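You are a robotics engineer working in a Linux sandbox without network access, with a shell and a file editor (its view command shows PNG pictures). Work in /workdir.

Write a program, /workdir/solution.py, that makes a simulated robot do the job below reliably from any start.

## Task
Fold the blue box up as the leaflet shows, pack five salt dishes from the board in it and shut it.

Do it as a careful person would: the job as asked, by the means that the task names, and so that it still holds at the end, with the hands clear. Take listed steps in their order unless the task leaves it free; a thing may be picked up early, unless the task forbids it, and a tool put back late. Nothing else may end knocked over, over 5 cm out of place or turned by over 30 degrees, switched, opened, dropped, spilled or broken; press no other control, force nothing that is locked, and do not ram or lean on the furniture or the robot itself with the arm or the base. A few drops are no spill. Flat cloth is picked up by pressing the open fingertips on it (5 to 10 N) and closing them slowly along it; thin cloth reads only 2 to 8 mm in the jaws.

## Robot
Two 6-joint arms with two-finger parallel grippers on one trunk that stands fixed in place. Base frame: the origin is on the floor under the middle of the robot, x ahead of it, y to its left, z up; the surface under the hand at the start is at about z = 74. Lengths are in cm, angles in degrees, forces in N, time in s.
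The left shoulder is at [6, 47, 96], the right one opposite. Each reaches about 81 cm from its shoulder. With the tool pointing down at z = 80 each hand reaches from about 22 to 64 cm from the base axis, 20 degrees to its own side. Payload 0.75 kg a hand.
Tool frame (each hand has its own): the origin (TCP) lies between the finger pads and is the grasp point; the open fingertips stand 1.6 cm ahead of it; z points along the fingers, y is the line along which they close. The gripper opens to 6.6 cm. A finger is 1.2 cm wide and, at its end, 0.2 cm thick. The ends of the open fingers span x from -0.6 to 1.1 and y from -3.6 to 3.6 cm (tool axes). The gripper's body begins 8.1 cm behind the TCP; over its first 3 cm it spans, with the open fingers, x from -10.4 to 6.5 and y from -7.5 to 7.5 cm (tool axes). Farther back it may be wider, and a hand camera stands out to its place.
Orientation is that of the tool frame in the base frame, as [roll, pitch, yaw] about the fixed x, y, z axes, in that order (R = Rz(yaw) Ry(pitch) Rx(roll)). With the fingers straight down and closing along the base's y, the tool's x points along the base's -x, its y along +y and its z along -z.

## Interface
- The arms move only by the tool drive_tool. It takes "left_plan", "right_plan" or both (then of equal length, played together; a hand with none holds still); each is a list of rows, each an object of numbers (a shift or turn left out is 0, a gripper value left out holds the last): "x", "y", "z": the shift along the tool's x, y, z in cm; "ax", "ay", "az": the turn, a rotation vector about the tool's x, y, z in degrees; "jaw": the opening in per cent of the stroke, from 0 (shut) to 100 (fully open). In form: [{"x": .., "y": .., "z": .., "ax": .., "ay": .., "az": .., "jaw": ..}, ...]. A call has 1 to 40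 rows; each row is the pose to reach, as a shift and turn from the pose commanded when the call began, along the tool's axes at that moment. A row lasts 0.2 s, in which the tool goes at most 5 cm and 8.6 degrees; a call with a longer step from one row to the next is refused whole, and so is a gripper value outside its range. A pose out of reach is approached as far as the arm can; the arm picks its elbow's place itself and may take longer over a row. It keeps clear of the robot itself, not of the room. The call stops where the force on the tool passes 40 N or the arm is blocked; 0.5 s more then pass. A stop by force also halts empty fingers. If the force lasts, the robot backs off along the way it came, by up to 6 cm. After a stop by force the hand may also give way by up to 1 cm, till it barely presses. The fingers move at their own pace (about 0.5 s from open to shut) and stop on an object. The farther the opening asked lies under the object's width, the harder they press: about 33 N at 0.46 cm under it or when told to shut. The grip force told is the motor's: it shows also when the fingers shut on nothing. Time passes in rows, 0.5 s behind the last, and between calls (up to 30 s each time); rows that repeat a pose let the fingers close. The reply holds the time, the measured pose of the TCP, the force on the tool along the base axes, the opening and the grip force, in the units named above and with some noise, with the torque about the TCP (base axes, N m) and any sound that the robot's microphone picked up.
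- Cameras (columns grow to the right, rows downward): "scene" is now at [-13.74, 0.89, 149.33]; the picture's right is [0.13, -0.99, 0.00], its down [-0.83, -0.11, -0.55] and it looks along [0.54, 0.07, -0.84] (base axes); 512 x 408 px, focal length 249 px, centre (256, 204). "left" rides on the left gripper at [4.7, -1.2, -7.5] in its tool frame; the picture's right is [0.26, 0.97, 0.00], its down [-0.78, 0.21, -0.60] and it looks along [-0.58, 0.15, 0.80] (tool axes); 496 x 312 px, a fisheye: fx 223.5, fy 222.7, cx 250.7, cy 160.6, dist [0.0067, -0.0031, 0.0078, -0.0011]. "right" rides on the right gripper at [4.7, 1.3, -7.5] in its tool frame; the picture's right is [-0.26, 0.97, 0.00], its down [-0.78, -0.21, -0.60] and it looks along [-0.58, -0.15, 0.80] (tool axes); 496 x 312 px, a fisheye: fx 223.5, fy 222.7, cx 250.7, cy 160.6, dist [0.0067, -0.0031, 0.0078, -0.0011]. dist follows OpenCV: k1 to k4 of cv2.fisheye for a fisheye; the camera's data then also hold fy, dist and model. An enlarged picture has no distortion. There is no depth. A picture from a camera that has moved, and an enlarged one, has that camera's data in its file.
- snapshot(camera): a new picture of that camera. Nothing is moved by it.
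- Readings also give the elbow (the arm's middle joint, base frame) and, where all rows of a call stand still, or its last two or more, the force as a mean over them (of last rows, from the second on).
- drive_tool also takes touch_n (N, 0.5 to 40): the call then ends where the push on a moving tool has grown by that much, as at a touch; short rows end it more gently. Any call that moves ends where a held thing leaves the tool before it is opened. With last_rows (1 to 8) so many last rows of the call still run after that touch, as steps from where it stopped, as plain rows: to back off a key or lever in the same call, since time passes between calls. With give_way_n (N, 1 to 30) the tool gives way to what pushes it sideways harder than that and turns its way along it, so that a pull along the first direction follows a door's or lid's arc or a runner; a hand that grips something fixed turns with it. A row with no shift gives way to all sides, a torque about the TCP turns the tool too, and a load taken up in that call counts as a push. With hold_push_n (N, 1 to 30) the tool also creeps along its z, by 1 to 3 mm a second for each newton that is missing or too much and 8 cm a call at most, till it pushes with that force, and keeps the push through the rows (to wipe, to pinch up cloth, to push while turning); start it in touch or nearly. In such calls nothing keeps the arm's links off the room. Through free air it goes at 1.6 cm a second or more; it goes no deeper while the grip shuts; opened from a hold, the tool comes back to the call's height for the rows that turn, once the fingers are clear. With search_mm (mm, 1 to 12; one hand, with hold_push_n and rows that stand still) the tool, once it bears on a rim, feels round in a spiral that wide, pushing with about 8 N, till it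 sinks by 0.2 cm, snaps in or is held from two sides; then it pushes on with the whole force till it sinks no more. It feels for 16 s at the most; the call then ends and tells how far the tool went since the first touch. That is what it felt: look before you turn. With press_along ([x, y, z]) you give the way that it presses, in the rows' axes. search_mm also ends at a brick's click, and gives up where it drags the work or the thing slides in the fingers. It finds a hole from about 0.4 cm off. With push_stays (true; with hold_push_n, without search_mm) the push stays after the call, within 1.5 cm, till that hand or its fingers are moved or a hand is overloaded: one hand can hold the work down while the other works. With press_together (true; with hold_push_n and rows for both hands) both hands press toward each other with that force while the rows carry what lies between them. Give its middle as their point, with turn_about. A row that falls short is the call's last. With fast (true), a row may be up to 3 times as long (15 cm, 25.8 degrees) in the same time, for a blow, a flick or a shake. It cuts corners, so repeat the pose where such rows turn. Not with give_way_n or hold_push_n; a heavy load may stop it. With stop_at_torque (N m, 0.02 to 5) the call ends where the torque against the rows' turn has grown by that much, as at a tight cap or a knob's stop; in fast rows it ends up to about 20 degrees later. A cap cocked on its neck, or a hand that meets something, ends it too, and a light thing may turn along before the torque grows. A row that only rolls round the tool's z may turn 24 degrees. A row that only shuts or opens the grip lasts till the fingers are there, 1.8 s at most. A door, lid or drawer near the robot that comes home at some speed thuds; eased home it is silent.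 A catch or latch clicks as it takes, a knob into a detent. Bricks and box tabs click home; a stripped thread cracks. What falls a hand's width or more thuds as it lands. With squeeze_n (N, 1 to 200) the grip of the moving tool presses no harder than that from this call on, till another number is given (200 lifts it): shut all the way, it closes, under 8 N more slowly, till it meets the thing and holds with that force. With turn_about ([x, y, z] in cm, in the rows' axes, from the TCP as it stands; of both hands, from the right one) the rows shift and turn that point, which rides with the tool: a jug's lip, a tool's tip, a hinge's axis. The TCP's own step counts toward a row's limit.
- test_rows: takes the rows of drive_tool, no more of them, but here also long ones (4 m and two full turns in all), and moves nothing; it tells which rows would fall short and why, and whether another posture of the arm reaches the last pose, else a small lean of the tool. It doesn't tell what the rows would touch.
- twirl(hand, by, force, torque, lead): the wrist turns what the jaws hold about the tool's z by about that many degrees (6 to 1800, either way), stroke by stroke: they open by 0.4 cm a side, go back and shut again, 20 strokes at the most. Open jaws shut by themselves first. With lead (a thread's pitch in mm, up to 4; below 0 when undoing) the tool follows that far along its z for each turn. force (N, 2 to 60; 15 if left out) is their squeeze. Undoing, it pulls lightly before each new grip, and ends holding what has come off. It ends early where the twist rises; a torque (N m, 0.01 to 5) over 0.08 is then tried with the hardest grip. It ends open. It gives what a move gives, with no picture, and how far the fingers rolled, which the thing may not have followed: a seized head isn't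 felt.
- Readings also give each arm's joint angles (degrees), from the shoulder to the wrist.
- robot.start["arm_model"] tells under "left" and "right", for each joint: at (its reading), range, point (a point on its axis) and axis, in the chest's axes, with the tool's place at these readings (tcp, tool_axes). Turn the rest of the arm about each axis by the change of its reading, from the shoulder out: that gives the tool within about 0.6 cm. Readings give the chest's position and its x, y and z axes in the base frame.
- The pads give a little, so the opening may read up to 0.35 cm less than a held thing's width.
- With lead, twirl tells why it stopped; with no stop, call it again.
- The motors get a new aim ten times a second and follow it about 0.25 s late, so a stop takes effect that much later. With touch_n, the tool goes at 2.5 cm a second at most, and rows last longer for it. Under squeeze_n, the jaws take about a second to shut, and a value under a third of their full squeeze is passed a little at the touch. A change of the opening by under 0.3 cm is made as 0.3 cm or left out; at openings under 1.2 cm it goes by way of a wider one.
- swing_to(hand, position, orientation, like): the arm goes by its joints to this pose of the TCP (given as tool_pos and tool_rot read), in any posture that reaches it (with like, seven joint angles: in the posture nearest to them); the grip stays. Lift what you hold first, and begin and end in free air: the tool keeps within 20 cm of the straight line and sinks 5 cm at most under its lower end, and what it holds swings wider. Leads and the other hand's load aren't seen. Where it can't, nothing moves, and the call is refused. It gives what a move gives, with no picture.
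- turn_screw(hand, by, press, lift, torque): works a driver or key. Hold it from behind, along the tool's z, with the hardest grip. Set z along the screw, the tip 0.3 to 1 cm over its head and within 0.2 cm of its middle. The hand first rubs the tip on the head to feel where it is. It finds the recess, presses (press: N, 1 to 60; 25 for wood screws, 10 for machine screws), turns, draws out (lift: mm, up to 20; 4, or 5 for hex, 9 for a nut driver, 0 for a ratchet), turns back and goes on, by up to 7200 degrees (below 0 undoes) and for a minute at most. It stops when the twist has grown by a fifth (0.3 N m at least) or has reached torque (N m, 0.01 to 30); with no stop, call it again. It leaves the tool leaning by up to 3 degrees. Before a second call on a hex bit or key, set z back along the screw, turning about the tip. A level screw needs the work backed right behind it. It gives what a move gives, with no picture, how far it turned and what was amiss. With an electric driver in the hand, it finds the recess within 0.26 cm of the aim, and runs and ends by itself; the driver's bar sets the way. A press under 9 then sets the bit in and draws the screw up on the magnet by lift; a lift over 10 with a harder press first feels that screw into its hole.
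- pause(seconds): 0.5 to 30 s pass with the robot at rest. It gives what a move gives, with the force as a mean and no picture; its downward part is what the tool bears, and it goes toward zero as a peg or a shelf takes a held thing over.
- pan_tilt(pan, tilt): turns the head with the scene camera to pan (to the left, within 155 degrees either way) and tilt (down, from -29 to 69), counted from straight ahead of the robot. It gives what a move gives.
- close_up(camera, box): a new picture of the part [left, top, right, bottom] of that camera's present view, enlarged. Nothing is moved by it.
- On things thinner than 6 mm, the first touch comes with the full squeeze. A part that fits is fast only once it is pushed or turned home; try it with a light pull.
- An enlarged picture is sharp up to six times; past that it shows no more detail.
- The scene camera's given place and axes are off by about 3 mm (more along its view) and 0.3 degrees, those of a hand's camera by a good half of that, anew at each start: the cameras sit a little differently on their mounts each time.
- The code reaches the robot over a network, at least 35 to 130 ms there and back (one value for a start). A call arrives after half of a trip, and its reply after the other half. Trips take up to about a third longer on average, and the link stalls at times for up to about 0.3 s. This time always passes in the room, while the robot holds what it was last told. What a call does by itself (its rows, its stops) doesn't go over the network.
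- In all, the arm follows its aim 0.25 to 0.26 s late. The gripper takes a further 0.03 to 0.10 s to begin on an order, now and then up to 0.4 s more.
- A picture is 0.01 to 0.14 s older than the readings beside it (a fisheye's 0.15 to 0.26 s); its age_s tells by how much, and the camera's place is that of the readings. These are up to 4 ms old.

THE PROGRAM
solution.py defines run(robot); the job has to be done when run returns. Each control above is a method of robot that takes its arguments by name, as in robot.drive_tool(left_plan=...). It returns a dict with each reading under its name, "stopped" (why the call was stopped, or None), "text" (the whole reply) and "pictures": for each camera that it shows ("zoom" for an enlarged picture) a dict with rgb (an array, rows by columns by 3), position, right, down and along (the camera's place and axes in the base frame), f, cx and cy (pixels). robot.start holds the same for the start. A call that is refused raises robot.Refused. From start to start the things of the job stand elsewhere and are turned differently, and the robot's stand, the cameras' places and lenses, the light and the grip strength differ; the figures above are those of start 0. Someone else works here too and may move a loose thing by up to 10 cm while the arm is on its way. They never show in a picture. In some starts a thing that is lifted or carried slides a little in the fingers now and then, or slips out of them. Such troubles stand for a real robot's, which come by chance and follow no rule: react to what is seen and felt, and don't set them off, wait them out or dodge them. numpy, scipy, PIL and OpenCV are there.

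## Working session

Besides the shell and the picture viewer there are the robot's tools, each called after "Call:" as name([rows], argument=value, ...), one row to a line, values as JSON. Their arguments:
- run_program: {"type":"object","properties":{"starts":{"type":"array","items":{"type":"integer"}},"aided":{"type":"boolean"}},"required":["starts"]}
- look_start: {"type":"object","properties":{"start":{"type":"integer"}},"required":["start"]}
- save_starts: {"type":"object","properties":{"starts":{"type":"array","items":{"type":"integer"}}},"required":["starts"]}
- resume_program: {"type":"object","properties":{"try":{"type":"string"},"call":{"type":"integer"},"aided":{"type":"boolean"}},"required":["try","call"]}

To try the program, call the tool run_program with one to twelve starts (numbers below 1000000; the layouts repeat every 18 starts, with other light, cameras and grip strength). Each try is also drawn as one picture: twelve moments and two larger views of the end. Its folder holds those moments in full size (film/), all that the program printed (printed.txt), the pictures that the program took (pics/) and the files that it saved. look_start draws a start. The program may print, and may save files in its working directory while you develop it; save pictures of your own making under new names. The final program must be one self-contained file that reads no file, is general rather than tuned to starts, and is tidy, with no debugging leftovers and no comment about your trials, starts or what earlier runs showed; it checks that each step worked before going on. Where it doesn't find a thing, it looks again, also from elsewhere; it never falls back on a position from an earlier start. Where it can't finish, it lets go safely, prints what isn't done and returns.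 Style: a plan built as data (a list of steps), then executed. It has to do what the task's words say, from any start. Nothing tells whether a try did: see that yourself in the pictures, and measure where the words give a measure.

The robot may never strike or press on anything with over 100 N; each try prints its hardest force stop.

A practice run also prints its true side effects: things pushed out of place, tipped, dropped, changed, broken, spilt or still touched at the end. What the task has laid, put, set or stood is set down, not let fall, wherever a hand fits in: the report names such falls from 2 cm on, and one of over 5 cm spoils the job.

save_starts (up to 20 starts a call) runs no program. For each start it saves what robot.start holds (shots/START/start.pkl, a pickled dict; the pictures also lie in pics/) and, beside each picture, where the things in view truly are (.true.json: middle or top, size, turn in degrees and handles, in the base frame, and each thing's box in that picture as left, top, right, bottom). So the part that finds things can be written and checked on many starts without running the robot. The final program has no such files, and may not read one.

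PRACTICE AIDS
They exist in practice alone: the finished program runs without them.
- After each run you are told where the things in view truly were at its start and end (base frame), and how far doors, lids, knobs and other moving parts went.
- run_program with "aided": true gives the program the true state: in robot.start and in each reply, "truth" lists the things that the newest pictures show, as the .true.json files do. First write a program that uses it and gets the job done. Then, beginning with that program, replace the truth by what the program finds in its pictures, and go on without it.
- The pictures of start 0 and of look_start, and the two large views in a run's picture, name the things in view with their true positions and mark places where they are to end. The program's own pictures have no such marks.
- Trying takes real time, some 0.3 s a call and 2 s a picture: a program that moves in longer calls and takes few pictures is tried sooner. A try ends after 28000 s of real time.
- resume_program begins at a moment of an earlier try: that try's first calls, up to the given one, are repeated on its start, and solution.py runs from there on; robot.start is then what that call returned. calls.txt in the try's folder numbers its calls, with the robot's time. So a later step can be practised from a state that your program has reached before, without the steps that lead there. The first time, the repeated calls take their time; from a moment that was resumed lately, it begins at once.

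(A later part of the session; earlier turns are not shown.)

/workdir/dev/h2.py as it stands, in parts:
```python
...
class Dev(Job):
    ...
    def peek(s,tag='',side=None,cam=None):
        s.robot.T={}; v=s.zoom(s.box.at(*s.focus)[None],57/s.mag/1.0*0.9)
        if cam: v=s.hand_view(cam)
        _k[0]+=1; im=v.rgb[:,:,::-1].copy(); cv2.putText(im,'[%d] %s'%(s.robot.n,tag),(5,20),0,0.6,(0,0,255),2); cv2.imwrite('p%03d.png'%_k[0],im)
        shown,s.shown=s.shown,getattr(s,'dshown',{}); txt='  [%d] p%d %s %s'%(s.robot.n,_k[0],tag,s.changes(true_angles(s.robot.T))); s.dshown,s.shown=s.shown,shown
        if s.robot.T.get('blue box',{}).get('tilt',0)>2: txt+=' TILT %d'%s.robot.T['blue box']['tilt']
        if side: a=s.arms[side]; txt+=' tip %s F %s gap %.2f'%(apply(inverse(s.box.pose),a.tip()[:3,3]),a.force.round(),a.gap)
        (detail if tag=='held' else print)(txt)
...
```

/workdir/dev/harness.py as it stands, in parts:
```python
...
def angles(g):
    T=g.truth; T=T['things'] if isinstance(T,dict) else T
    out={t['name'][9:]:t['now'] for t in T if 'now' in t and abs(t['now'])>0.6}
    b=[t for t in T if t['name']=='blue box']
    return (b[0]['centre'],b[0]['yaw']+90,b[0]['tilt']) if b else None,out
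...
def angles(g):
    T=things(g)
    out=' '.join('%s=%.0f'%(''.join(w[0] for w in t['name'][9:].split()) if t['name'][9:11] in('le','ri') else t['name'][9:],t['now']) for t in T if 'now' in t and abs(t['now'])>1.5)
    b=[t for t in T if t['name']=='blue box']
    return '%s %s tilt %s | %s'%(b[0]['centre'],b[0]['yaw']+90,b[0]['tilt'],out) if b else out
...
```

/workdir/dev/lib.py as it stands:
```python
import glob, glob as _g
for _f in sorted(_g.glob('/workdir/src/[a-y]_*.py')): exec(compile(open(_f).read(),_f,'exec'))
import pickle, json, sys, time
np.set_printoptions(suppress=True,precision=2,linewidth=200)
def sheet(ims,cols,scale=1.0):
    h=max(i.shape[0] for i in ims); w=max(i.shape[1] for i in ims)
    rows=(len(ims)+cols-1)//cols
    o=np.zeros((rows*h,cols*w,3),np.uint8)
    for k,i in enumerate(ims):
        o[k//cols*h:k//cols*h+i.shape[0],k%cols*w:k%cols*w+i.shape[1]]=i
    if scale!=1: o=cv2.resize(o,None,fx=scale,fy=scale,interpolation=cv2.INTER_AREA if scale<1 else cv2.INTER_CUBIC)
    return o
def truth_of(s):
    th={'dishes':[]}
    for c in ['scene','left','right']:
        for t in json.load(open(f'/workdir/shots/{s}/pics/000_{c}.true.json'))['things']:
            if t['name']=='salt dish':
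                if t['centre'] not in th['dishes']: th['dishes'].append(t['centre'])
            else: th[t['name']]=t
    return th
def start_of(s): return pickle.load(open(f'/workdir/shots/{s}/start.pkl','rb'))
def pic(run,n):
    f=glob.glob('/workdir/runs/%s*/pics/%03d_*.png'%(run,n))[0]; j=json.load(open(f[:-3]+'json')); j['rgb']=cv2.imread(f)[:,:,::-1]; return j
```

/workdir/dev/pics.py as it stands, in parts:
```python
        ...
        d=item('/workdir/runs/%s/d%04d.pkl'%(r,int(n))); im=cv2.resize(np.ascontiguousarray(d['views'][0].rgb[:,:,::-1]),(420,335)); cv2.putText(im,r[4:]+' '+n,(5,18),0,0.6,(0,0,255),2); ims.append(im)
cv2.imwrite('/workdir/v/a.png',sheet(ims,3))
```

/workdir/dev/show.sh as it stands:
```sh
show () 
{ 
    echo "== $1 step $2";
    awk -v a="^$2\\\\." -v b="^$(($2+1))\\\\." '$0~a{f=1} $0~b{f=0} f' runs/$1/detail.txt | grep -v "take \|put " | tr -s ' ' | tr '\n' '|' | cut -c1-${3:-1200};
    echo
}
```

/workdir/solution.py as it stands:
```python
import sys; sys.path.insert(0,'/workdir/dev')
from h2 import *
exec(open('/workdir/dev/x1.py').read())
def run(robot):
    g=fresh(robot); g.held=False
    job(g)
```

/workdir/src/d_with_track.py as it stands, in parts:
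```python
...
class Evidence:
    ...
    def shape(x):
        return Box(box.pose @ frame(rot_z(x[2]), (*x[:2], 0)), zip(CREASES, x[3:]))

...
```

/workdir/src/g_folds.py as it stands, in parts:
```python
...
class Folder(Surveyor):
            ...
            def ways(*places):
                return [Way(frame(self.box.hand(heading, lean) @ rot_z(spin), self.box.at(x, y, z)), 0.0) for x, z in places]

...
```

```bash
cd /workdir; cat > dev/pp.py <<'EOF'
import sys,cv2,numpy as np,glob
ims=[]
for a in sys.argv[1:]:
    r,ns=a.split(':')
    for n in ns.split(','):
        f=glob.glob('/workdir/runs/%s/pics/%03d_*.png'%(r,int(n)))[0]
        im=cv2.imread(f); im=cv2.resize(im,(420,int(420*im.shape[0]/im.shape[1]))); im=np.pad(im,((0,335-im.shape[0]),(0,0),(0,0))) if im.shape[0]<335 else im[:335]
        cv2.putText(im,r[4:]+' '+n,(5,18),0,0.6,(0,0,255),2); ims.append(im)
while len(ims)%3: ims.append(ims[0]*0)
cv2.imwrite('/workdir/v/a.png',np.vstack([np.hstack(ims[i:i+3]) for i in range(0,len(ims),3)]))
EOF
python3 dev/pp.py 115_start55:205,214,223,233,238,246,250,258,260; cat src/f_survey.py
```

```text
# ---------------------------------------------------------------- finding the things

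# Postures from which a hand camera looks at the flat blank: place from its middle, heading, lean and bank.
VIEWPOINTS = {
    "right": [((0, 0, 14), 0, 0, 0), ((2, -6, 11), 60, 25, 0), ((2, -8, 9), 100, 30, 0), ((3, 0, 9), 130, 0, 0),
              ((0, 5, 9), -50, 0, 0), ((0, 0, 9), 20, 0, -25), ((2, -10, 9), 20, 10, 30)],
    "left": [((0, 16, 14), -60, 20, 0), ((0, 12, 10), -100, 25, 15), ((0, 12, 10), -20, 20, -25),
             ((0, 14, 10), -130, 10, 25), ((0, 8, 9), -65, 35, 0)],
}


# Where the box is best for some steps (x, y, yaw), how readily each is given up, and the room needed around it.
Place = namedtuple("Place", "pose leeway margin")
BOARD_LIMIT = 2.0       # the folding needs the table up to this y


class Surveyor(Bench):
    """Finds the things, and a free place for the box."""

    def scene_shot(self):
        view = self.zoom(self.box.points()[0])
        given = view.pose @ inverse(nudge(self.scene_error))
        return None, given, view, locate_camera(self.box, view, (16, 10, 6, 4, 3))

    def hand_shots(self, side):
        """Pictures of the blank from those viewpoints that the arm has room for, drawn toward its shoulder."""
        arm, middle = self.arms[side], self.box.pose[:3, 3]
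        homeward = unit((arm.shoulder - middle) * (1, 1, 0))
        for place, *posture in VIEWPOINTS[side]:
            ways = [Way(frame(hand(*posture), middle + place + back * homeward), STROKE) for back in range(0, 19, 3)]
            way = next((way for way in ways if self.room(side, [way]) >= ROOMY), None)
            if way:
                self.travel(side, way)
                view = self.hand_view(side)
                match = locate_camera(self.box, view)
                if match:
                    yield side, arm.joints, view, match
        self.park(side)

    def find_blank_and_calibrate(self):
        """Find the flat blank, and from pictures of it the errors of the cameras' places and the joints' readings."""
        self.park_both()
        for _ in range(4):
            self.box = find_blank(self.overview(), self.table)
            if self.box is None:
                self.scene = self.scene_view(self.robot.pan_tilt(pan=-10, tilt=54)["pictures"]["scene"])
                continue
            first = self.scene_shot()
            shots = [shot for side in SIDES for shot in self.hand_shots(side)]
            last = self.scene_shot()
            seen = [[shot[0] for shot in shots].count(side) for side in SIDES]
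            if not first[3] or not last[3] or min(seen) < 3:
                continue
            corners = self.box.points()[0][::20]
            if np.abs(last[2].project(corners) - last[2].project(corners, first[2].pose)).max() > 3:
                continue
            self.box, misfits = calibrate(self.box, self.arms, self.scene_error, shots + [last])
            self.table = self.box.pose[2, 3]
            self.note("calibrated", seen, misfits, self.box.pose[:3, 3], self.scene_error)
            if np.median(misfits) < 3:
                self.overview()
                return
        raise Trouble("the flat blank was not found")

    def survey(self):
        """Find the leaflet, the dishes, their board and whatever else lies about."""
        self.leaflet = find_leaflet(self.zoom(block(40, 80, -52, 28, self.table, self.table, 50), 0), self.box)
        self.clutter = find_clutter(self.overview(), self.table)
        for y in (14, 34, -6):
            view = self.zoom(block(24, 68, y - 22, y + 22, self.table, self.table, 50), 0)
            self.loose = find_dishes(view, self.table + BOARD_SIZE[2])
            if len(self.loose) >= DISH_COUNT:
                self.board = find_board(view, self.table, np.median(self.loose, 0))
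                return self.take_stock()
        raise Trouble("the dishes were not found")

    # -------------------------------------------- moving the board

    def board_normal(self):
        """That one of the board's axes which points most to the left."""
        return max((s * self.board[:3, k] for s in (1, -1) for k in (0, 1)), key=lambda axis: axis[1])

    def board_travel(self, way, wished, margin):
        """As much of a wished length as the board can go that way and keep off the other things."""
        others = cKDTree(np.r_[self.clutter, apply(self.leaflet, LEAFLET_POINTS)[::20], self.box.points()[0]][:, :2])
        lengths = np.arange(0, np.clip(wished, 0.1, 9.0), 0.25)
        rooms = [others.query(apply(shifted(self.board, length * way), BOARD_POINTS)[:, :2])[0].min() for length in lengths]
        return lengths[np.cumprod([room >= min(margin, rooms[0]) for room in rooms]).sum() - 1]

    def board_aside(self):
        """The shift that takes the board out of the way of the folding."""
        way = self.board_normal()
        return way * self.board_travel(way, (BOARD_LIMIT - apply(self.board, BOARD_POINTS)[:, 1].min()) / way[1], 2.0)

    def board_back(self):
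        """The shift that takes the board back to where it lay, or near there if the box has come in between."""
        way = -self.board_normal()
        off = -self.pushed @ way
        return way * max(self.board_travel(way, off, 0.7), off - 2.5)

    def find_board_near(self, place):
        self.board = find_board(self.zoom(BOARD_POINTS @ self.board[:3, :3].T + place, 9), self.table, place)

    def push_board(self, side, purpose):
        """Slide the board, with the sides of two fingertips against its edge."""
        self.park_both()
        self.find_board_near(self.board[:3, 3])
        shift, before = getattr(self, purpose)(), self.board
        if np.linalg.norm(shift) < 0.5:
            return
        along, across = unit(shift), np.cross(Z_AXIS, unit(shift))
        half = np.abs(along @ before[:3, :2]) @ BOARD_SIZE[:2] / 2
        self.take_stock(board=False)

        def pushing(share, turn, aside, lean):
            R = hand(np.degrees(np.arctan2(along[1], along[0])) + turn, lean * cosd(turn))

            def way(length):
                point = before[:3, 3] + (length - half - 0.55) * along + aside * across
                return Way(frame(R, (*point[:2], self.table + 0.5 + 0.5 * sind(lean))), STROKE, box=self.box)

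            end = share * np.linalg.norm(shift)
            return Stroke([self.above(way(-1.2)), way(-1.2)], [way(0.0), way(end / 2), way(end)],
                          [way(end - 1.5), self.above(way(end - 1.5))], ("floor", "left side", "left front ear", "left back ear", "left wing"))

        stroke = pushing(*self.choose(side, pushing, product((1, 0.75, 0.5), (0, 180), (0, 1.5, -1.5), (15, 25, 35, 42)), enough=0.5))
        self.take_stock()
        self.travel(side, stroke.enter[0])
        self.go(side, stroke.enter, speed=6, settle=1)
        self.go(side, stroke.work, speed=2.5, mode=LOADED)
        self.go(side, stroke.leave, speed=6)
        self.park(side)
        self.find_board_near(before[:3, 3] + 0.8 * shift)
        self.pushed = self.pushed + self.board[:3, 3] - before[:3, 3]
        self.count_dishes()

    # -------------------------------------------- moving the box

    def way_to(self, place, turning):
        """Poses that take the box past the other things to the free place nearest to a wished one."""
        rim = apply(inverse(self.box.pose), self.box.points()[0])[::2]
        board = cKDTree(np.concatenate([apply(self.board, BOARD_POINTS)] + [dish + DISH_POINTS for dish in self.loose])[:, :2])

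        def room(pose):
            points = apply(pose, rim)
            x, y, z = apply(inverse(self.leaflet), points).T
            return min(board.query(points[:, :2])[0].min() - place.margin,
                       np.maximum(LEAFLET_SLOPE * z - x, np.abs(y) - LEAFLET_WIDTH / 2).min() - 0.7,
                       points[rim[:, 2] > 3, 0].min(initial=np.inf) - PLATE_EDGE - 0.5)

        start, least = self.box.pose, min(room(self.box.pose), 0.0) - 0.3
        turns = range(-20, 21, 4) if turning else [rotvec(start[:3, :3])[2] - place.pose[2]]
        offsets = np.array(list(product(np.arange(-6, 6.1, 0.5), np.arange(-16, 5.1, 0.5), turns)))
        for x, y, yaw in offsets[np.argsort(((offsets / place.leeway) ** 2).sum(1))] + place.pose:
            goal = frame(rot_z(yaw), (x, y, self.table))
            if room(goal) < 0:
                continue
            for detour in (0, 2, 4, 7, 10):
                poses = [shifted(blend(start, goal, t), -detour * min(1, 4 * t, 4 - 4 * t) * Y_AXIS)
                         for t in np.linspace(0, 1, 13)]
                if all(room(pose) > least for pose in poses[1:]):
                    return poses
        return [start]
```

View /workdir/v/a.png

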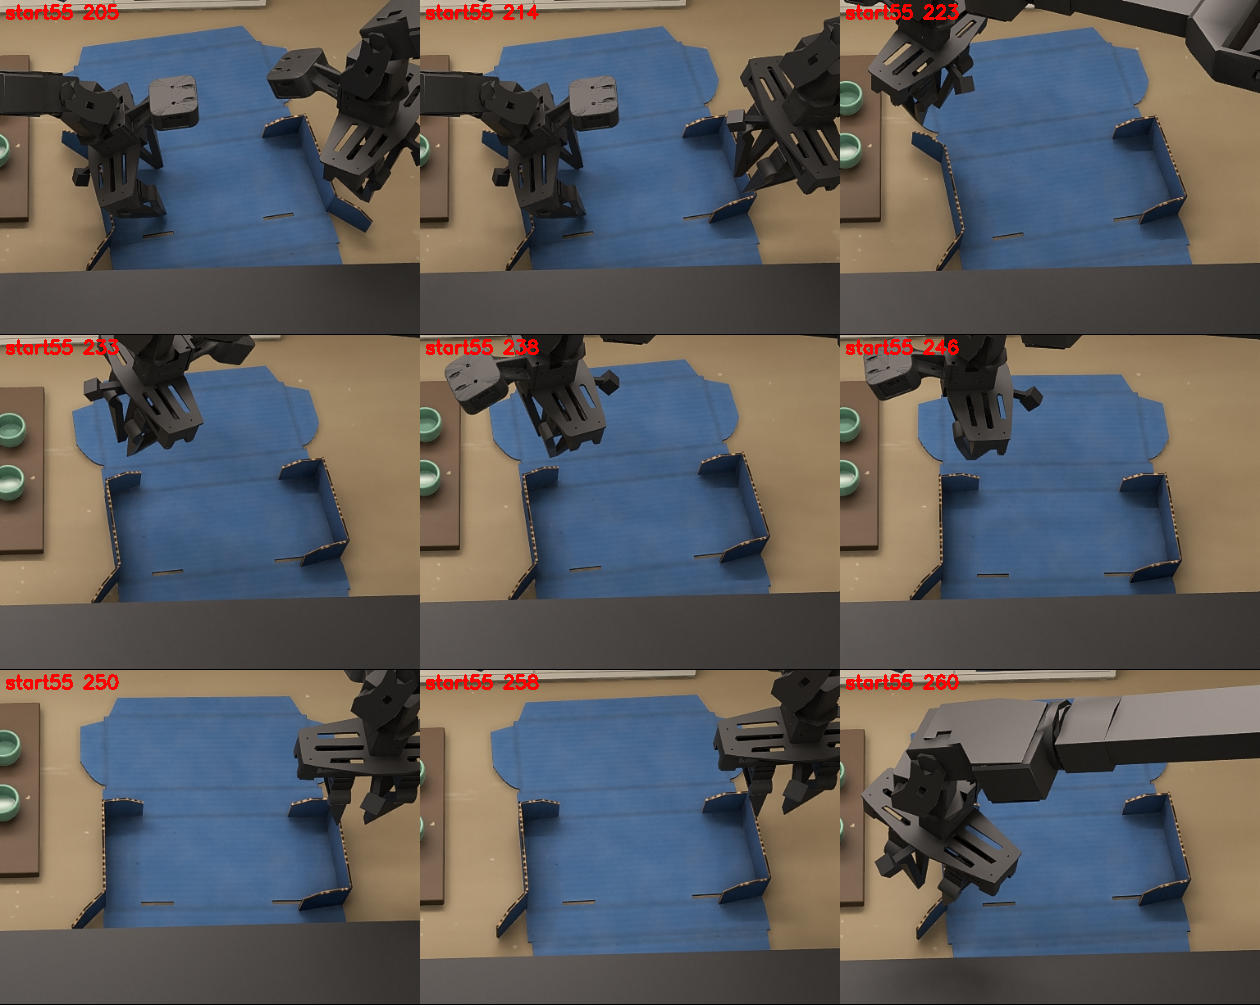

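```bash
cd /workdir; python3 dev/pp.py 115_start55:269,273,281,287,291,301
```

```text
(no output)
```

View /workdir/v/a.png

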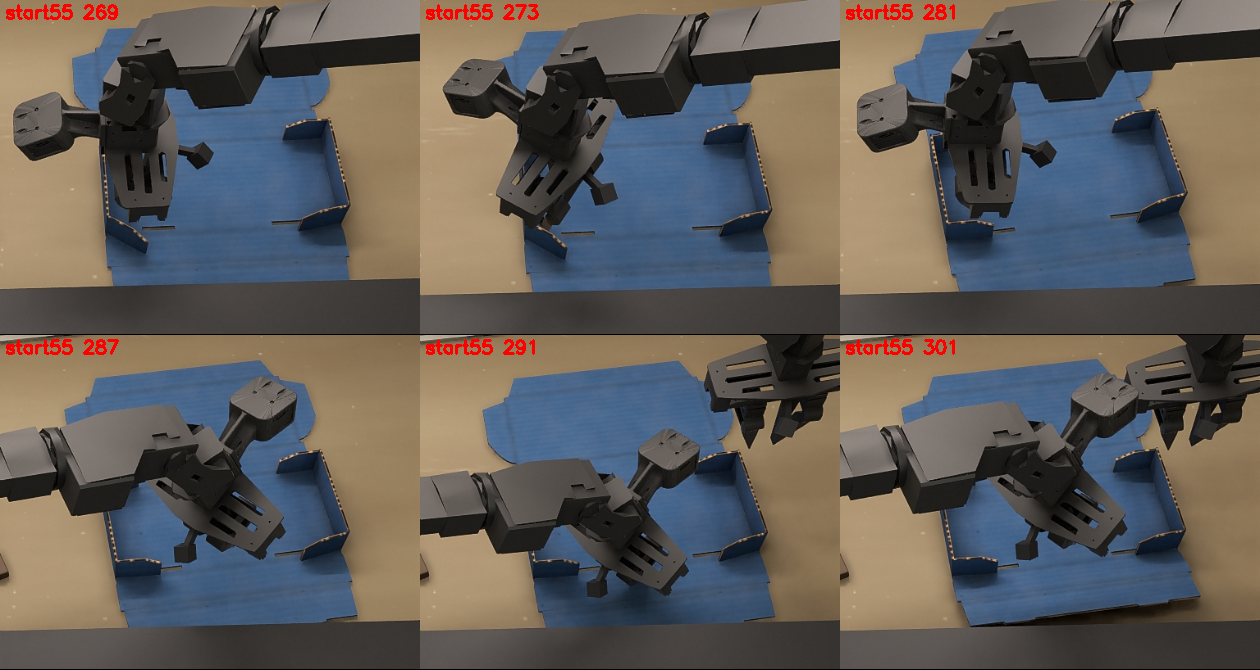

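```bash
cd /workdir; source dev/show.sh; show 115_start59 23 3500; show 115_start57 23 1500;  show 115_start70 21 2500; show 115_start70 20 700; show 115_start70 18 1200
```

```text
== 115_start59 step 23
23.shut_lid c580| right lowering 1.0 [0, 0]| left guiding 1.1 [15, 0, -90, 52]| [586] (35.8 -14.5 -87) | lower 60 0.93 2.0| NOTE 592 r2 r force| NOTE 594 r4 r force| NOTE 596 r7 r force| trouble the right hand meets too much force| [604] (37.4 -14.3 -82) back=52 lid=38 rw=82 ERR lid 32/38| right lowering 1.5 [0, 0]| left guiding 1.5 [5, 0, -90, 45]| [610] rs=89 ERR inner 78/90| lower 60 1.03 2.0| NOTE 617 r2 r force| NOTE 619 r2 r force| NOTE 621 r4 r force| trouble the right hand meets too much force| [629] (37.8 -15.0 -81) | right lowering 1.5 [0, 0]| left guiding 1.5 [5, 0, -90, 45]| lower 60 1.03 2.0| NOTE 642 r2 r force| NOTE 644 r4 r force| NOTE 646 r5 r force| trouble the right hand meets too much force| [654] (39.1 -15.3 -77) rw=78| right lowering 1.5 [0, 0]| left guiding 1.5 [-10, 0, -90, 45]| lower 60 1.2 2.0| NOTE 666 r2 r force| NOTE 669 r2 r force| NOTE 671 r2 r force| NOTE 673 r4 r force| trouble the right hand meets too much force| [681] (40.5 -15.5 -75) | right slide 0.3 [-3, 5]| right lowering 1.1 [-15, 0]| left guiding 1.5 [5, 0, -90, 45]| lower 60 1.12 2.0| NOTE 704 r2 r force| NOTE 706 r4 r force| NOTE 708 r6 r force| trouble the right hand meets too much force| [716] (35.9 -14.8 -85) |Could not shut the lid: the right hand meets too much force.|Not done: shut the lid|cpu 71 of 96|

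== 115_start57 step 23
23.shut_lid c565| right lowering 1.0 [15, 0]| left guiding 1.2 [15, -4, -90, 52]| [567] ERR top 72/91 inner 99/88| [571] ERR top 70/91| lower 60 -0.2 2.0| lower 70 -0.09 2.0| [578] (34.3 -11.9 -79) back=90 lid=69 lbe=90 rbe=90| NOTE 579 left hand out of reach, approached as far as the arm can: ro| trouble the left hand cannot reach its way| [586] (34.0 -11.1 -81) back=57 lid=42 ERR tuck 57/67 lid 55/42 back 47/57 top 71/91 MISFIT 10| right lowering 0.6 [-15, 0]| left guiding 1.4 [25, 0, -90, 52]| [590] back=50 lid=39 ERR tuck 57/67 top 71/91 lid 49/39| [594] (34.0 -11.6 -81) ERR top 71/91 lid 49/38| lower 60 -0.11 2.0| lower 70 -0.09 2.0| [601] back=91 lid=70 ERR top 71/90 tuck 57/67| lower 75 0.16 9.3| lower 80 0.09 11.4| lower 85 -0.74 11.4| lower 91 -0.27 11.4| [624] (34.5 -12.4 -82) back=87 lid=94 tuck=85|

== 115_start70 step 21
21.pack_dish c523| trouble no hand reaches both a dish and a free place in the box| trouble no hand reaches both a dish and a free place in the box| trouble no hand reaches both a dish and a free place in the box| trouble no hand reaches both a dish and a free place in the box| trouble no hand reaches both a dish and a free place in the box| trouble no hand reaches both a dish and a free place in the box| trouble no hand reaches both a dish and a free place in the box|Could not pack dish 4: no hand reaches both a dish and a free place in the box.|Not done: pack dish 4; pack dish 5; shut the lid|cpu 49 of 262|

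== 115_start70 step 20
20.pack_dish c504| [507] ERR top -6/90 inner 112/89| gap 3.8| gap 3.8| gap 3.79| dishes 2+3 |

== 115_start70 step 18
18.pack_dish c397| dishes 5+0 | gap 3.74| gap 3.74| [414] back=36| gap 3.74| right slide 1.5 [-3, 5]| [423] ERR top -9/91 inner 112/88| gap 3.14| gap 3.14| trouble a dish is not held| gap 3.94| gap 3.94| gap 3.94| dishes 4+1 |
```

```bash
cd /workdir; grep -h "lower " runs/115_start*/detail.txt runs/102_start*/detail.txt runs/099_start*/detail.txt -H | awk -F: '{split($1,a,"/"); if(a[2]!=p){printf "\n%s:",a[2]; p=a[2]}; sub(/ *lower /,"",$2); printf " [%s]",$2}' | cut -c1-260
```

```text
115_start54: [60 0.87 2.0] [70 1.05 10] [60 0.64 2.0] [70 0.96 10] [60 0.48 2.0] [70 0.4 10] [75 0.07 10] [80 0.41 12] [85 0.84 14]
115_start55: [60 -0.13 2.0] [70 0.06 2.0] [75 0.19 11.2] [80 -0.06 11.2] [85 -0.41 11.2] [91 -0.35 11.2]
115_start56: [60 0.67 2.0] [70 -0.09 7.4] [75 0.02 7.4] [80 -0.06 7.4] [85 -0.14 7.4] [91 -0.18 7.4]
115_start57: [60 -0.2 2.0] [70 -0.09 2.0] [60 -0.11 2.0] [70 -0.09 2.0] [75 0.16 9.3] [80 0.09 11.4] [85 -0.74 11.4] [91 -0.27 11.4]
115_start58: [60 -0.09 2.0] [70 -0.09 2.0] [75 0.09 2.0] [80 0.06 3.8] [85 0.11 5.6] [91 -0.1 5.6]
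115_start59: [60 0.93 2.0] [60 1.03 2.0] [60 1.03 2.0] [60 1.2 2.0] [60 1.12 2.0]
115_start61: [60 -0.09 2.0] [70 0.01 2.0] [75 0.09 3.7] [80 -0.01 3.7] [85 0.03 3.7] [91 -0.16 3.7]
115_start63: [60 -0.09 2.0] [70 0.09 2.0] [75 0.16 10.2] [80 -0.2 10.2] [85 -0.36 10.2] [91 -0.31 10.2]
115_start64: [60 -0.15 2.0] [70 0.04 2.0] [75 0.02 2.0] [80 0.08 2.0] [85 0.08 3.8] [91 -0.02 3.8]
115_start66: [60 -0.22 2.0] [70 0.04 2.0] [75 0.1 7.0] [80 -0.37 7.0] [85 -0.4 7.0] [91 -0.35 7.0]
115_start67: [60 -0.05 2.0] [70 0.01 5.8] [75 0.08 5.8] [80 0.1 5.8] [85 0.06 7.5] [91 -0.09 7.5]
102_start36: [60 -0.17 2.0] [70 0.0 4.1] [75 -0.03 4.1] [80 -0.01 4.1] [85 -0.03 4.1] [91 -0.13 4.1]
102_start37: [60 -0.13 2.0] [70 -0.04 3.6] [75 -0.06 3.6] [80 -0.0 3.6] [85 -0.01 3.6] [91 -0.07 3.6]
102_start38: [60 -0.01 2.0] [70 -0.01 2.0] [75 0.07 8.1] [80 -0.1 8.1] [85 -0.4 8.1] [91 -0.32 8.1]
102_start39: [60 -0.2 2.0] [70 -0.08 2.0] [75 -0.12 2.0] [80 -0.12 2.0] [85 -0.3 2.0] [91 -0.39 2.0]
102_start40: [60 0.71 2.0] [70 1.12 10] [60 0.04 2.0] [70 0.06 2.0] [75 0.26 11.8] [80 -0.23 11.8] [85 -0.54 11.8] [91 -0.55 11.8]
102_start42: [60 -0.02 2.0] [70 -0.17 2.0] [75 -0.17 2.0] [80 -0.06 2.0] [85 -0.1 2.0] [91 -0.16 2.0]
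102_start44: [60 0.67 2.0] [70 0.19 10] [75 0.32 12] [80 0.03 12] [85 -0.13 12] [91 -0.27 12]
102_start47: [60 -0.1 2.0] [70 0.12 2.0] [75 0.31 12] [80 -0.07 12] [85 -0.38 12] [91 -0.47 12]
102_start49: [60 0.06 2.0] [70 0.06 6.2] [75 0.09 7.9] [80 0.06 7.9] [85 -0.1 7.9] [91 -0.15 7.9]
099_start23: [60 -0.17 2.0] [70 -0.12 2.0] [75 0.04 2.0] [80 0.06 3.6] [85 -0.06 3.6] [91 -0.2 3.6]
099_start24: [60 -0.27 2.0] [70 -0.22 2.0] [75 -0.15 2.0] [80 -0.23 2.0] [85 -0.23 2.0] [91 -0.26 2.0]
099_start25: [60 -0.13 2.0] [70 0.03 2.0] [75 0.07 7.3] [80 -0.07 7.3] [85 -0.18 7.3] [91 -0.29 7.3]
099_start26: [60 0.89 2.0] [70 1.34 12] [60 -0.12 2.0] [70 -0.04 3.9] [75 -0.04 3.9] [80 -0.02 3.9] [85 -0.03 3.9] [91 -0.09 3.9]
099_start30: [60 -0.18 2.0] [70 -0.02 2.0] [75 0.04 3.6] [80 -0.19 3.6] [85 -0.15 3.6] [91 -0.26 3.6]
099_start32: [60 0.04 2.0] [70 -0.08 2.0] [75 0.01 2.0] [80 -0.05 2.0] [85 -0.08 2.0] [91 -0.14 2.0]
099_start33: [60 -0.14 2.0] [70 0.05 2.0] [75 0.03 2.0] [80 0.12 2.0] [85 -0.09 2.0] [91 -0.16 2.0]
099_start35: [60 -0.11 2.0] [70 0.07 2.0] [75 0.25 12] [80 -0.29 12] [85 -0.33 12] [91 -0.35 12]
099_start45: [60 0.05 2.0] [70 -0.05 2.0] [75 0.04 2.0] [80 0.05 2.0] [85 0.11 2.0] [91 0.1 2.0]
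```

```bash
cd /workdir; cat dev/res.py; sed -n 50,120p dev/h2.py; cat dev/sheet.py; cat src/c_box.py
```

```text
"""res.py RUNPREFIX STEP [LAST]: a stub that resumes any start of that run at that step (found by the robot's pose)"""
import sys
run,k=sys.argv[1],int(sys.argv[2]); last=int(sys.argv[3]) if len(sys.argv)>3 else k
extra=sys.argv[4] if len(sys.argv)>4 else 'pass'
open('/workdir/solution.py','w').write(f'''import sys; sys.path.insert(0,'/workdir/dev')
from h2 import *
def run(robot):
    best=None
    for f in glob.glob('/workdir/runs/{run}*/s{k:02d}.pkl'):
        o,n=pickle.load(open(f,'rb'))
        e=sum(np.abs(np.delete(vec(*robot.start[s+"_joint angles"]),2)-o['arms'][s].joints).sum() for s in SIDES)
        if best is None or e<best[0]: best=e,f.split('/')[-2]
    g=load(robot,best[1]+'/s{k:02d}'); g.held=True; print('from',best[1],round(best[0],1))
    {extra}
    try:
        for st in PLAN[{k}:{last}+1]:
            if not g.attempt(st.name,g.carry_out,st): print('FAILED',st.name); break
    except Exception: print(traceback.format_exc()[-900:])
''')
import glob,pickle,re
for f in sorted(glob.glob(f'/workdir/runs/{run}*/log.txt')):
    m=re.search(rf'^{k}\.\w+ c(\d+)',open(f).read(),re.M)
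    if m: print(f.split('/')[-2],m.group(1))
        if cam: v=s.hand_view(cam)
        _k[0]+=1; im=v.rgb[:,:,::-1].copy(); cv2.putText(im,'[%d] %s'%(s.robot.n,tag),(5,20),0,0.6,(0,0,255),2); cv2.imwrite('p%03d.png'%_k[0],im)
        shown,s.shown=s.shown,getattr(s,'dshown',{}); txt='  [%d] p%d %s %s'%(s.robot.n,_k[0],tag,s.changes(true_angles(s.robot.T))); s.dshown,s.shown=s.shown,shown
        if s.robot.T.get('blue box',{}).get('tilt',0)>2: txt+=' TILT %d'%s.robot.T['blue box']['tilt']
        if side: a=s.arms[side]; txt+=' tip %s F %s gap %.2f'%(apply(inverse(s.box.pose),a.tip()[:3,3]),a.force.round(),a.gap)
        (detail if tag=='held' else print)(txt)
    def check(s,side):
        if s.held: s.peek('held',side=side)
    def track_box(s,views,expect,far):
        T=s.robot.T; prior=s.box; A=true_angles(T); pose=true_pose(T,s.table); mine=None
        if pose is not None:
            if not hasattr(s,'fudge'): s.fudge=s.box.pose[:2,3]-pose[:2,3]
            pose[:2,3]+=s.fudge
        s.known={**getattr(s,'known',prior.angles),**(expect or {}),**A}; true=Box(prior.pose if pose is None else pose,s.known); npiv=sum('blue box'+n in T for n in ('',' left side',' right side',' front wall',' back wall'))
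        if s.record:
            pickle.dump(dict(views=[pack_view(v) for v in views],prior=(prior.pose,prior.angles),expect=expect,true=(true.pose,true.angles),known=list(A),T=T,step=s.stepname,
                hands=[(a.tip(),a.gap,a.limbs(a.joints+a.offset)) for a in s.arms.values()],things=(s.board,s.leaflet,s.loose,s.packed)),open('d%04d.pkl'%s.robot.n,'wb'))
        err=''; ok=0
        if s.cheat: s.box=true
        else:
            t0=time.process_time(); ok=super().track_box(views,expect,far); s.cpu=getattr(s,'cpu',0)+time.process_time()-t0
            if T:
                d,a=apart(s.box.pose,true.pose)
                err=' '.join((['pose %.2f %.1f'%(d,a)] if npiv>2 and (d>0.5 or a>1.5) else [])+['%s %.0f/%.0f'%(short(n),s.box.angles[n],A[n]) for n in A if abs(s.box.angles[n]-A[n])>6 and (n in expect or abs(s.box.angles[n]-A[n])>10)])
                key=re.sub(r'[-\d./ ]','',err); err=' ERR '+err if err and key!=getattr(s,'errkey','') else ''; s.errkey=key
        show=true if npiv>2 else s.box
        d,a=apart(prior.pose,show.pose); txt=(where(s,show)+' ' if d>0.5 or a>2.5 else '')+s.changes(A if T else s.box.angles)+err
        if T.get('blue box',{}).get('tilt',0)>2: txt+=' TILT %d'%T['blue box']['tilt']
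        if ok>10: txt+=' MISFIT %d'%ok
        if txt: print('  [%d]'%s.robot.n,txt)
        return ok
    def look(s,expect=None):
        s.robot.T={}; super().look(expect)
    def carry_out(s,step):
        s.stepname=step.name
        if not s.meets(step.need): s.save('s%02d'%PLAN.index(step)); print('%d.%s c%d'%(PLAN.index(step),step.action[0],s.robot.n))
        super().carry_out(step)
    def count_dishes(s):
        super().count_dishes(); true=np.array([t['centre'][:2] for t in s.robot.dishes]).reshape(-1,2)
        mine=np.array([d[:2] for d in s.loose]+[s.box.at(*d)[:2] for d in s.packed]).reshape(-1,2)
        err=cdist(mine,true-0+getattr(s,'fudge',0)).min(1).round(1) if len(true) and len(mine) else ''
        txt='   dishes %d+%d %s'%(len(s.loose),len(s.packed),'err %.1f'%max(err) if len(err) and max(err)>0.6 else '')
        if txt[:20]!=getattr(s,'dtxt',''): print(txt)
        s.dtxt=txt[:20]
    def push_board(s,*a):
        w=getattr(s,a[1])(); super().push_board(*a); t=s.robot.T.get('board',{}); print('   wished',w[:2].round(1),'board',s.board[:2,3].round(1),rotvec(s.board[:3,:3])[2].round(),'true',t.get('centre','')[:2],t.get('yaw'))
    def survey(s):
        super().survey(); print('   box',where(s),'board',s.board[:2,3],rotvec(s.board[:3,:3])[2].round(),'leaflet',s.leaflet[:2,3],rotvec(s.leaflet[:3,:3])[2].round(),len(s.loose))
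def load(robot,path,cls=None):
    g=(cls or Dev).__new__(cls or Dev)
    o,n=pickle.load(open(_g.glob('/workdir/runs/%s*/%s.pkl'%tuple(path.split('/')))[0],'rb'))
    p,pose=o.pop('scene_packed'); g.scene=View(dict(p,rgb=np.zeros(p['rgb'].shape[:2]+(3,),np.uint8)),pose)
    g.__dict__.update(o); g.robot=Counted(robot,n); g.shown=dict(g.box.angles)
    return g
def fresh(robot,cls=None):
    c=Counted(robot); g=(cls or Dev)(c); g.shown={}; return g
exec(open('/workdir/dev/lib.py').read())
import glob
run=sorted(glob.glob('/workdir/runs/*'))[-1] if len(sys.argv)<2 or sys.argv[1]=='-' else '/workdir/runs/'+sys.argv[1]
f=sorted(glob.glob(run+'/p[0-9]*.png'))
if len(sys.argv)>2: f=[run+'/p%03d.png'%int(i) for i in sys.argv[2].split(',')]
if not f: cv2.imwrite('/workdir/v/a.png',np.zeros((8,8,3),np.uint8))
if f: cv2.imwrite('/workdir/v/a.png',sheet([cv2.imread(x) for x in f],4 if len(f)>6 else 3,0.75 if len(f)>6 else 0.9))
print(run)
# ---------------------------------------------------------------- the box
# Box axes: x from the front wall to the lid, y to the left, z up; the origin is on the table under the floor's middle.

CARD = 0.27
HALF_X, HALF_Y, WALL = 6.14, 13.15, 3.95
EAR_X, FRONT_EAR_END, BACK_EAR_END = 5.85, 10.78, 10.45
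SIDE_TOP, TOP_END, INNER_END, TAB_END = 17.0, 10.7, 14.37, 14.67
LID_END, LID_Y, TUCK_END, WING_END = 21.25, 12.72, 24.35, 15.75
BEND_X = HALF_X + WALL


def mirrored(half):
    return half + [(x, -y) for x, y in reversed(half)]


def make_panels():
    """name: (parent, point on the crease, axis of the fold, outline on the flat blank)"""
    panels = {
        "floor": (None, (0, 0), (0, 1), mirrored([(-HALF_X, HALF_Y), (HALF_X, HALF_Y)])),
        "front": ("floor", (-HALF_X, 0), (0, 1), mirrored([(-BEND_X, HALF_Y), (-HALF_X, HALF_Y)])),
        "top": ("front", (-BEND_X, 0), (0, 1), mirrored([(-TOP_END, 12.8), (-BEND_X, 12.8)])),
        "inner": ("top", (-TOP_END, 0), (0, 1), mirrored([(-INNER_END, 5.45), (-TAB_END, 5.6), (-TAB_END, 8.8),
                                                          (-INNER_END, 8.95), (-INNER_END, 12.5), (-TOP_END, 12.8)])),
        "back": ("floor", (HALF_X, 0), (0, -1), mirrored([(HALF_X, HALF_Y), (BEND_X, HALF_Y)])),
        "lid": ("back", (BEND_X, 0), (0, -1), mirrored([(BEND_X, LID_Y), (LID_END, LID_Y)])),
        "tuck": ("lid", (LID_END, 0), (0, -1), mirrored([(LID_END, 12.15), (TUCK_END, 11.0)])),
    }
    for side, s in SIGN.items():
        for name, parent, point, axis, outline in (
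                ("side", "floor", (0, HALF_Y), (s, 0),
                 [(-EAR_X, HALF_Y), (-EAR_X, SIDE_TOP), (EAR_X, SIDE_TOP), (EAR_X, HALF_Y)]),
                ("front ear", side + " side", (-EAR_X, 15), (0, 1),
                 [(-EAR_X, 13.45), (-FRONT_EAR_END, 13.45), (-FRONT_EAR_END, 15.8), (-8.95, 16.8), (-EAR_X, 16.8)]),
                ("back ear", side + " side", (EAR_X, 15), (0, -1),
                 [(EAR_X, 16.8), (8.5, 16.8), (BACK_EAR_END, 15.8), (BACK_EAR_END, 13.45), (EAR_X, 13.45)]),
                ("wing", "lid", (15, LID_Y), (s, 0),
                 [(10.65, LID_Y), (10.75, 13.3), (11.2, 13.95), (12.2, 14.8), (13.95, WING_END), (19.45, WING_END),
                  (20.6, LID_Y)])):
            panels[side + " " + name] = (parent, (point[0], s * point[1]), axis, [(x, s * y) for x, y in outline][::s])
    return panels


PANELS = make_panels()
CREASES = list(PANELS)[1:]
GRID = 20


def panel_masks():
    masks = np.zeros((len(PANELS), 44 * GRID, 38 * GRID), np.uint8)
    for mask, (_, _, _, outline) in zip(masks, PANELS.values()):
        corners = (np.array(outline) + (17, 19)) * GRID - 0.5
        cv2.fillPoly(mask, [np.round(corners[:, ::-1] * 16).astype(np.int32)], 1, shift=4)
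    return masks.astype(bool)


PANEL_MASKS = panel_masks()


def on_panel(name, points):
    """Which of these points of the flat blank lie within a panel's outline."""
    mask = PANEL_MASKS[list(PANELS).index(name)]
    cell = np.floor(np.clip((points[:, :2] + (17, 19)) * GRID, 0, np.array(mask.shape) - 1)).astype(int)
    return mask[cell[:, 0], cell[:, 1]]


def panel_points(name):
    """Points along a panel's outline and across its face."""
    corners = np.c_[PANELS[name][3], np.full(len(PANELS[name][3]), CARD / 2)]
    rim = [np.linspace(a, b, int(np.linalg.norm(b - a) / 0.7) + 1, endpoint=False)
           for a, b in zip(corners, np.roll(corners, -1, 0))]
    grid = np.array(list(product(np.arange(-15, 25, 1.3), np.arange(-16.9, 17, 1.3), [CARD / 2])))
    return np.concatenate(rim + [grid[on_panel(name, grid)]])


PANEL_POINTS = {name: panel_points(name) for name in PANELS}


class Box:
    """Where the box lies and how far each crease is folded."""

    def __init__(self, pose, angles=None):
        self.pose = pose
        self.angles = dict(angles or dict.fromkeys(CREASES, 0.0))

    def folded(self, angles):
        return Box(self.pose, {**self.angles, **angles})

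    def frames(self):
        """For each panel, the frame that takes it from the flat blank to the room."""
        frames = {"floor": self.pose}
        for name in CREASES:
            parent, point, axis, _ = PANELS[name]
            frames[name] = frames[parent] @ about(vec(*point, CARD / 2), self.angles[name] * vec(*axis, 0))
        return frames

    def stack(self):
        return np.array(list(self.frames().values()))

    def at(self, *point):
        return apply(self.pose, point)

    def hand(self, heading, lean=0.0, bank=0.0):
        return self.pose[:3, :3] @ hand(heading, lean, bank)

    def tipped(self, name, angle):
        """The box turned about one of the floor's creases, with that panel left lying on the table."""
        _, point, axis, _ = PANELS[name]
        turn = about(vec(*point, CARD / 2), -angle * vec(*axis, 0))
        return Box(self.pose @ turn, {**self.angles, name: angle})

    def points(self, skip=()):
        """Points of all panels, and which of them belong to the panels in `skip`."""
        frames = self.frames()
        return (np.concatenate([apply(frames[name], p) for name, p in PANEL_POINTS.items()]),
                np.concatenate([np.full(len(p), name in skip) for name, p in PANEL_POINTS.items()]))
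```

```bash
cd /workdir; cat > dev/x_lid.py <<'EOF'
def fine(g):
    go=g.go
    def go2(side,ways,**k):
        if side=='right' and len(ways) in (3,6) and ways[0].box is not None and ways[-1].box.angles['back']>60 and ways[-1].gap==STROKE:
            for w in ways:
                r=go(side,[w],**k); g.peek('held %d/%d'%(w.box.angles['back'],w.box.angles['lid']),side='right')
            return r
        return go(side,ways,**k)
    g.go=go2; g.focus=(3,0,4); g.mag=4
EOF
python3 dev/res.py 115 23 23 "exec(open('/workdir/dev/x_lid.py').read(),globals()); fine(g); PLAN[23]=PLAN[23]._replace(tries=0)"
```

```text
115_start54 580
115_start55 528
115_start56 617
115_start57 565
115_start58 532
115_start59 580
115_start61 571
115_start63 564
115_start64 588
115_start66 608
115_start67 693
```

Call:
resume_program(try="115_start59", call=580, aided=true)

```text
start 59: the program ran to its end; ended at 1286 s after 43 calls; force stops 4, the hardest at 54 N; side effects: none; picture: runs/116_start59/film.png
truly, at the start (base frame, cm): blue box middle [34.4, -12.7, 74.1], turned -69.0 degrees; salt dish middle [37.8, 14.0, 76.4], turned -90.0 degrees; blue box inside top [34.6, -12.6, 74.3], turned -69.0 degrees; salt dish middle [41.8, 21.5, 76.4], turned -90.0 degrees; salt dish middle [49.8, 21.5, 76.4], turned -90.0 degrees; salt dish middle [45.8, 13.9, 76.4], turned -90.0 degrees; salt dish middle [33.8, 21.6, 76.4], turned -90.0 degrees; blue box back wall middle [42.0, -9.7, 74.1], turned to -0.0 degrees (shut 90.0, open 0.0); blue box front wall middle [26.9, -15.7, 74.1], turned to -0.0 degrees (shut 90.0, open 0.0); blue box left side middle [28.9, 1.4, 74.1], turned to 0.0 degrees (shut 90.0, open 0.0); blue box wall top middle [24.7, -16.5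, 74.1], turned to -0.0 degrees (shut 90.0, open 0.0); blue box left back ear middle [36.4, 4.3, 74.1], turned to 0.0 degrees (shut 90.0, open 0.0); blue box lid middle [49.1, -7.0, 74.1], turned to -0.0 degrees (shut 90.0, open 0.0); blue box inner wall middle [22.7, -17.3, 74.1], turned to 0.0 degrees (shut 90.0, open 0.0); blue box left front ear middle [21.2, -1.7, 74.1], turned to 0.0 degrees (shut 90.0, open 0.0); board middle [41.8, 17.7, 74.6], turned -90.0 degrees
truly, at the end (base frame, cm): blue box middle [36.7, -13.8, 74.1], turned -173.0 degrees; salt dish middle [44.9, -15.4, 75.5], turned -174.0 degrees; blue box inside top [36.7, -13.9, 74.3], turned -173.0 degrees; salt dish middle [36.9, -16.4, 75.5], turned -126.0 degrees; salt dish middle [28.9, -17.3, 75.5], turned -162.0 degrees; salt dish middle [40.7, -11.4, 75.5], turned -156.0 degrees; salt dish middle [32.4, -12.6, 75.5], turned -143.0 degrees; blue box lid flap middle [37.6, -21.5, 89.1], turned to 65.3 degrees (shut 90.0, open 0.0); blue box lid middle [37.7, -22.6, 82.8], turned to 37.9 degrees (shut 90.0, open 0.0); blue box wall top middle [36.0, -7.9, 78.1], turned to 89.3 degrees (shut 90.0, open 0.0); blue box right lid wing middle [24.8, -22.7, 83.1], turned to 83.0 degrees (shut 90.0, open 0.0); blue box front wall middle [36.0, -7.6, 76.1], turned to 89.2 degrees (shut 90.0, open 0.0); blue box inner wall middle [36.1, -8.3, 76.2], turned to 89.7 degrees (shut 90.0, open 0.0); blue box left lid wing middle [50.2, -19.8, 83.1], turned to 89.1 degrees (shut 90.0, open 0.0); blue box back wall middle [37.6, -21.1, 75.6], turned to 49.6 degrees (shut 90.0, open 0.0); blue box right front ear middle [25.4, -9.2, 76.1], turned to 89.5 degrees (shut 90.0, open 0.0)
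truly, parts that move: blue box back wall turns from 90 (shut) to 0 (open) degrees: -0 at the start, -0.8 to 91 on the way, 49.6 at the end; blue box front wall turns from 90 (shut) to 0 (open) degrees: -0 at the start, -0 to 90.9 on the way, 89.2 at the end; blue box left side turns from 90 (shut) to 0 (open) degrees: 0 at the start, 0 to 157.1 on the way, 91.7 at the end; blue box wall top turns from 90 (shut) to 0 (open) degrees: -0 at the start, -0 to 99.2 on the way, 89.3 at the end; blue box left back ear turns from 90 (shut) to 0 (open) degrees: 0 at the start, -67.7 to 146.8 on the way, 88.4 at the end; blue box lid turns from 90 (shut) to 0 (open) degrees: -0 at the start, -0.1 to 67 on the way, 37.9 at the end; blue box inner wall turns from 90 (shut) to 0 (open) degrees: 0 at the start, 0 to 107.1 on the way, 89.7 at the end; blue box left front ear turns from 90 (shut) to 0 (open) degrees: 0 at the start, -67.8 to 146.1 on the way, 89.5 at the end
```

```bash
cd /workdir; cat runs/116_start59/detail.txt | cut -c1-200; ls runs/116_start59/*.png
```

```text
from 115_start59 0.9
23.shut_lid c580
   right lowering 1.0 [0, 0]
   left guiding 1.1 [15, 0, -90, 52]
  [582] inner=89 back=36 lfe=90 rfe=90 rbe=89
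  [586] (35.8 -14.5 -88) lid=30
  [590] p1 held 31/30 front=89 top=90 inner=89 back=36 lid=30 tuck=65 lfe=90 lw=89 rfe=90 tip [14.1   0.01  4.2 ] F [ 10.  -1. -12.] gap 6.60
  [592] p2 held 38/31 back=40 tip [13.12 -0.02  5.04] F [ 11.  -2. -12.] gap 6.58
  [594] p3 held 45/33 back=46 lid=36 tip [11.9  -0.09  5.65] F [  9.  -2. -12.] gap 6.58
  [596] p4 held 53/34 back=52 lbe=88 tip [10.72  0.11  6.09] F [-2. -3. -8.] gap 6.58
  [598] p5 held 60/36 back=58 lid=41 tip [9.46 0.01 6.31] F [ -3.  -2. -10.] gap 6.58
  [600] p6 held 67/37 back=65 lid=45 tip [ 7.94 -0.15  6.41] F [-1. -3. -9.] gap 6.58
  [602] p7 held 75/39 back=73 rbe=89 tip [ 6.26 -0.3   6.4 ] F [-9. -5.  6.] gap 6.58
  [604] p8 held 82/40 back=84 lid=42 tip [ 4.84 -0.55  6.13] F [-10.  -8.   7.] gap 6.60
  [606] p9 held 90/42 back=91 tip [ 3.97 -0.71  5.79] F [ -4. -14.  -8.] gap 6.60
   lower 60 0.91 2.0
  [608] p10 held lid=46 rbe=95 tip [3.71 0.17 5.99] F [ -8. -23.  10.] gap 6.50
  NOTE 609 r2 r force
  NOTE 611 r4 r force
  NOTE 613 r6 r force
   trouble the right hand meets too much force
  [621] (37.3 -14.4 -84) back=52 lid=38 lw=89 rw=83 ERR lid 32/38 inner 78/90
Could not shut the lid: the right hand meets too much force.
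FAILED shut the lid
runs/116_start59/film.png
runs/116_start59/p001.png
runs/116_start59/p002.png
runs/116_start59/p003.png
runs/116_start59/p004.png
runs/116_start59/p005.png
runs/116_start59/p006.png
runs/116_start59/p007.png
runs/116_start59/p008.png
runs/116_start59/p009.png
runs/116_start59/p010.png
```

```bash
cd /workdir; python3 dev/sheet.py 116_start59 5,7,8,9,10,1
```

```text
/workdir/runs/116_start59
```

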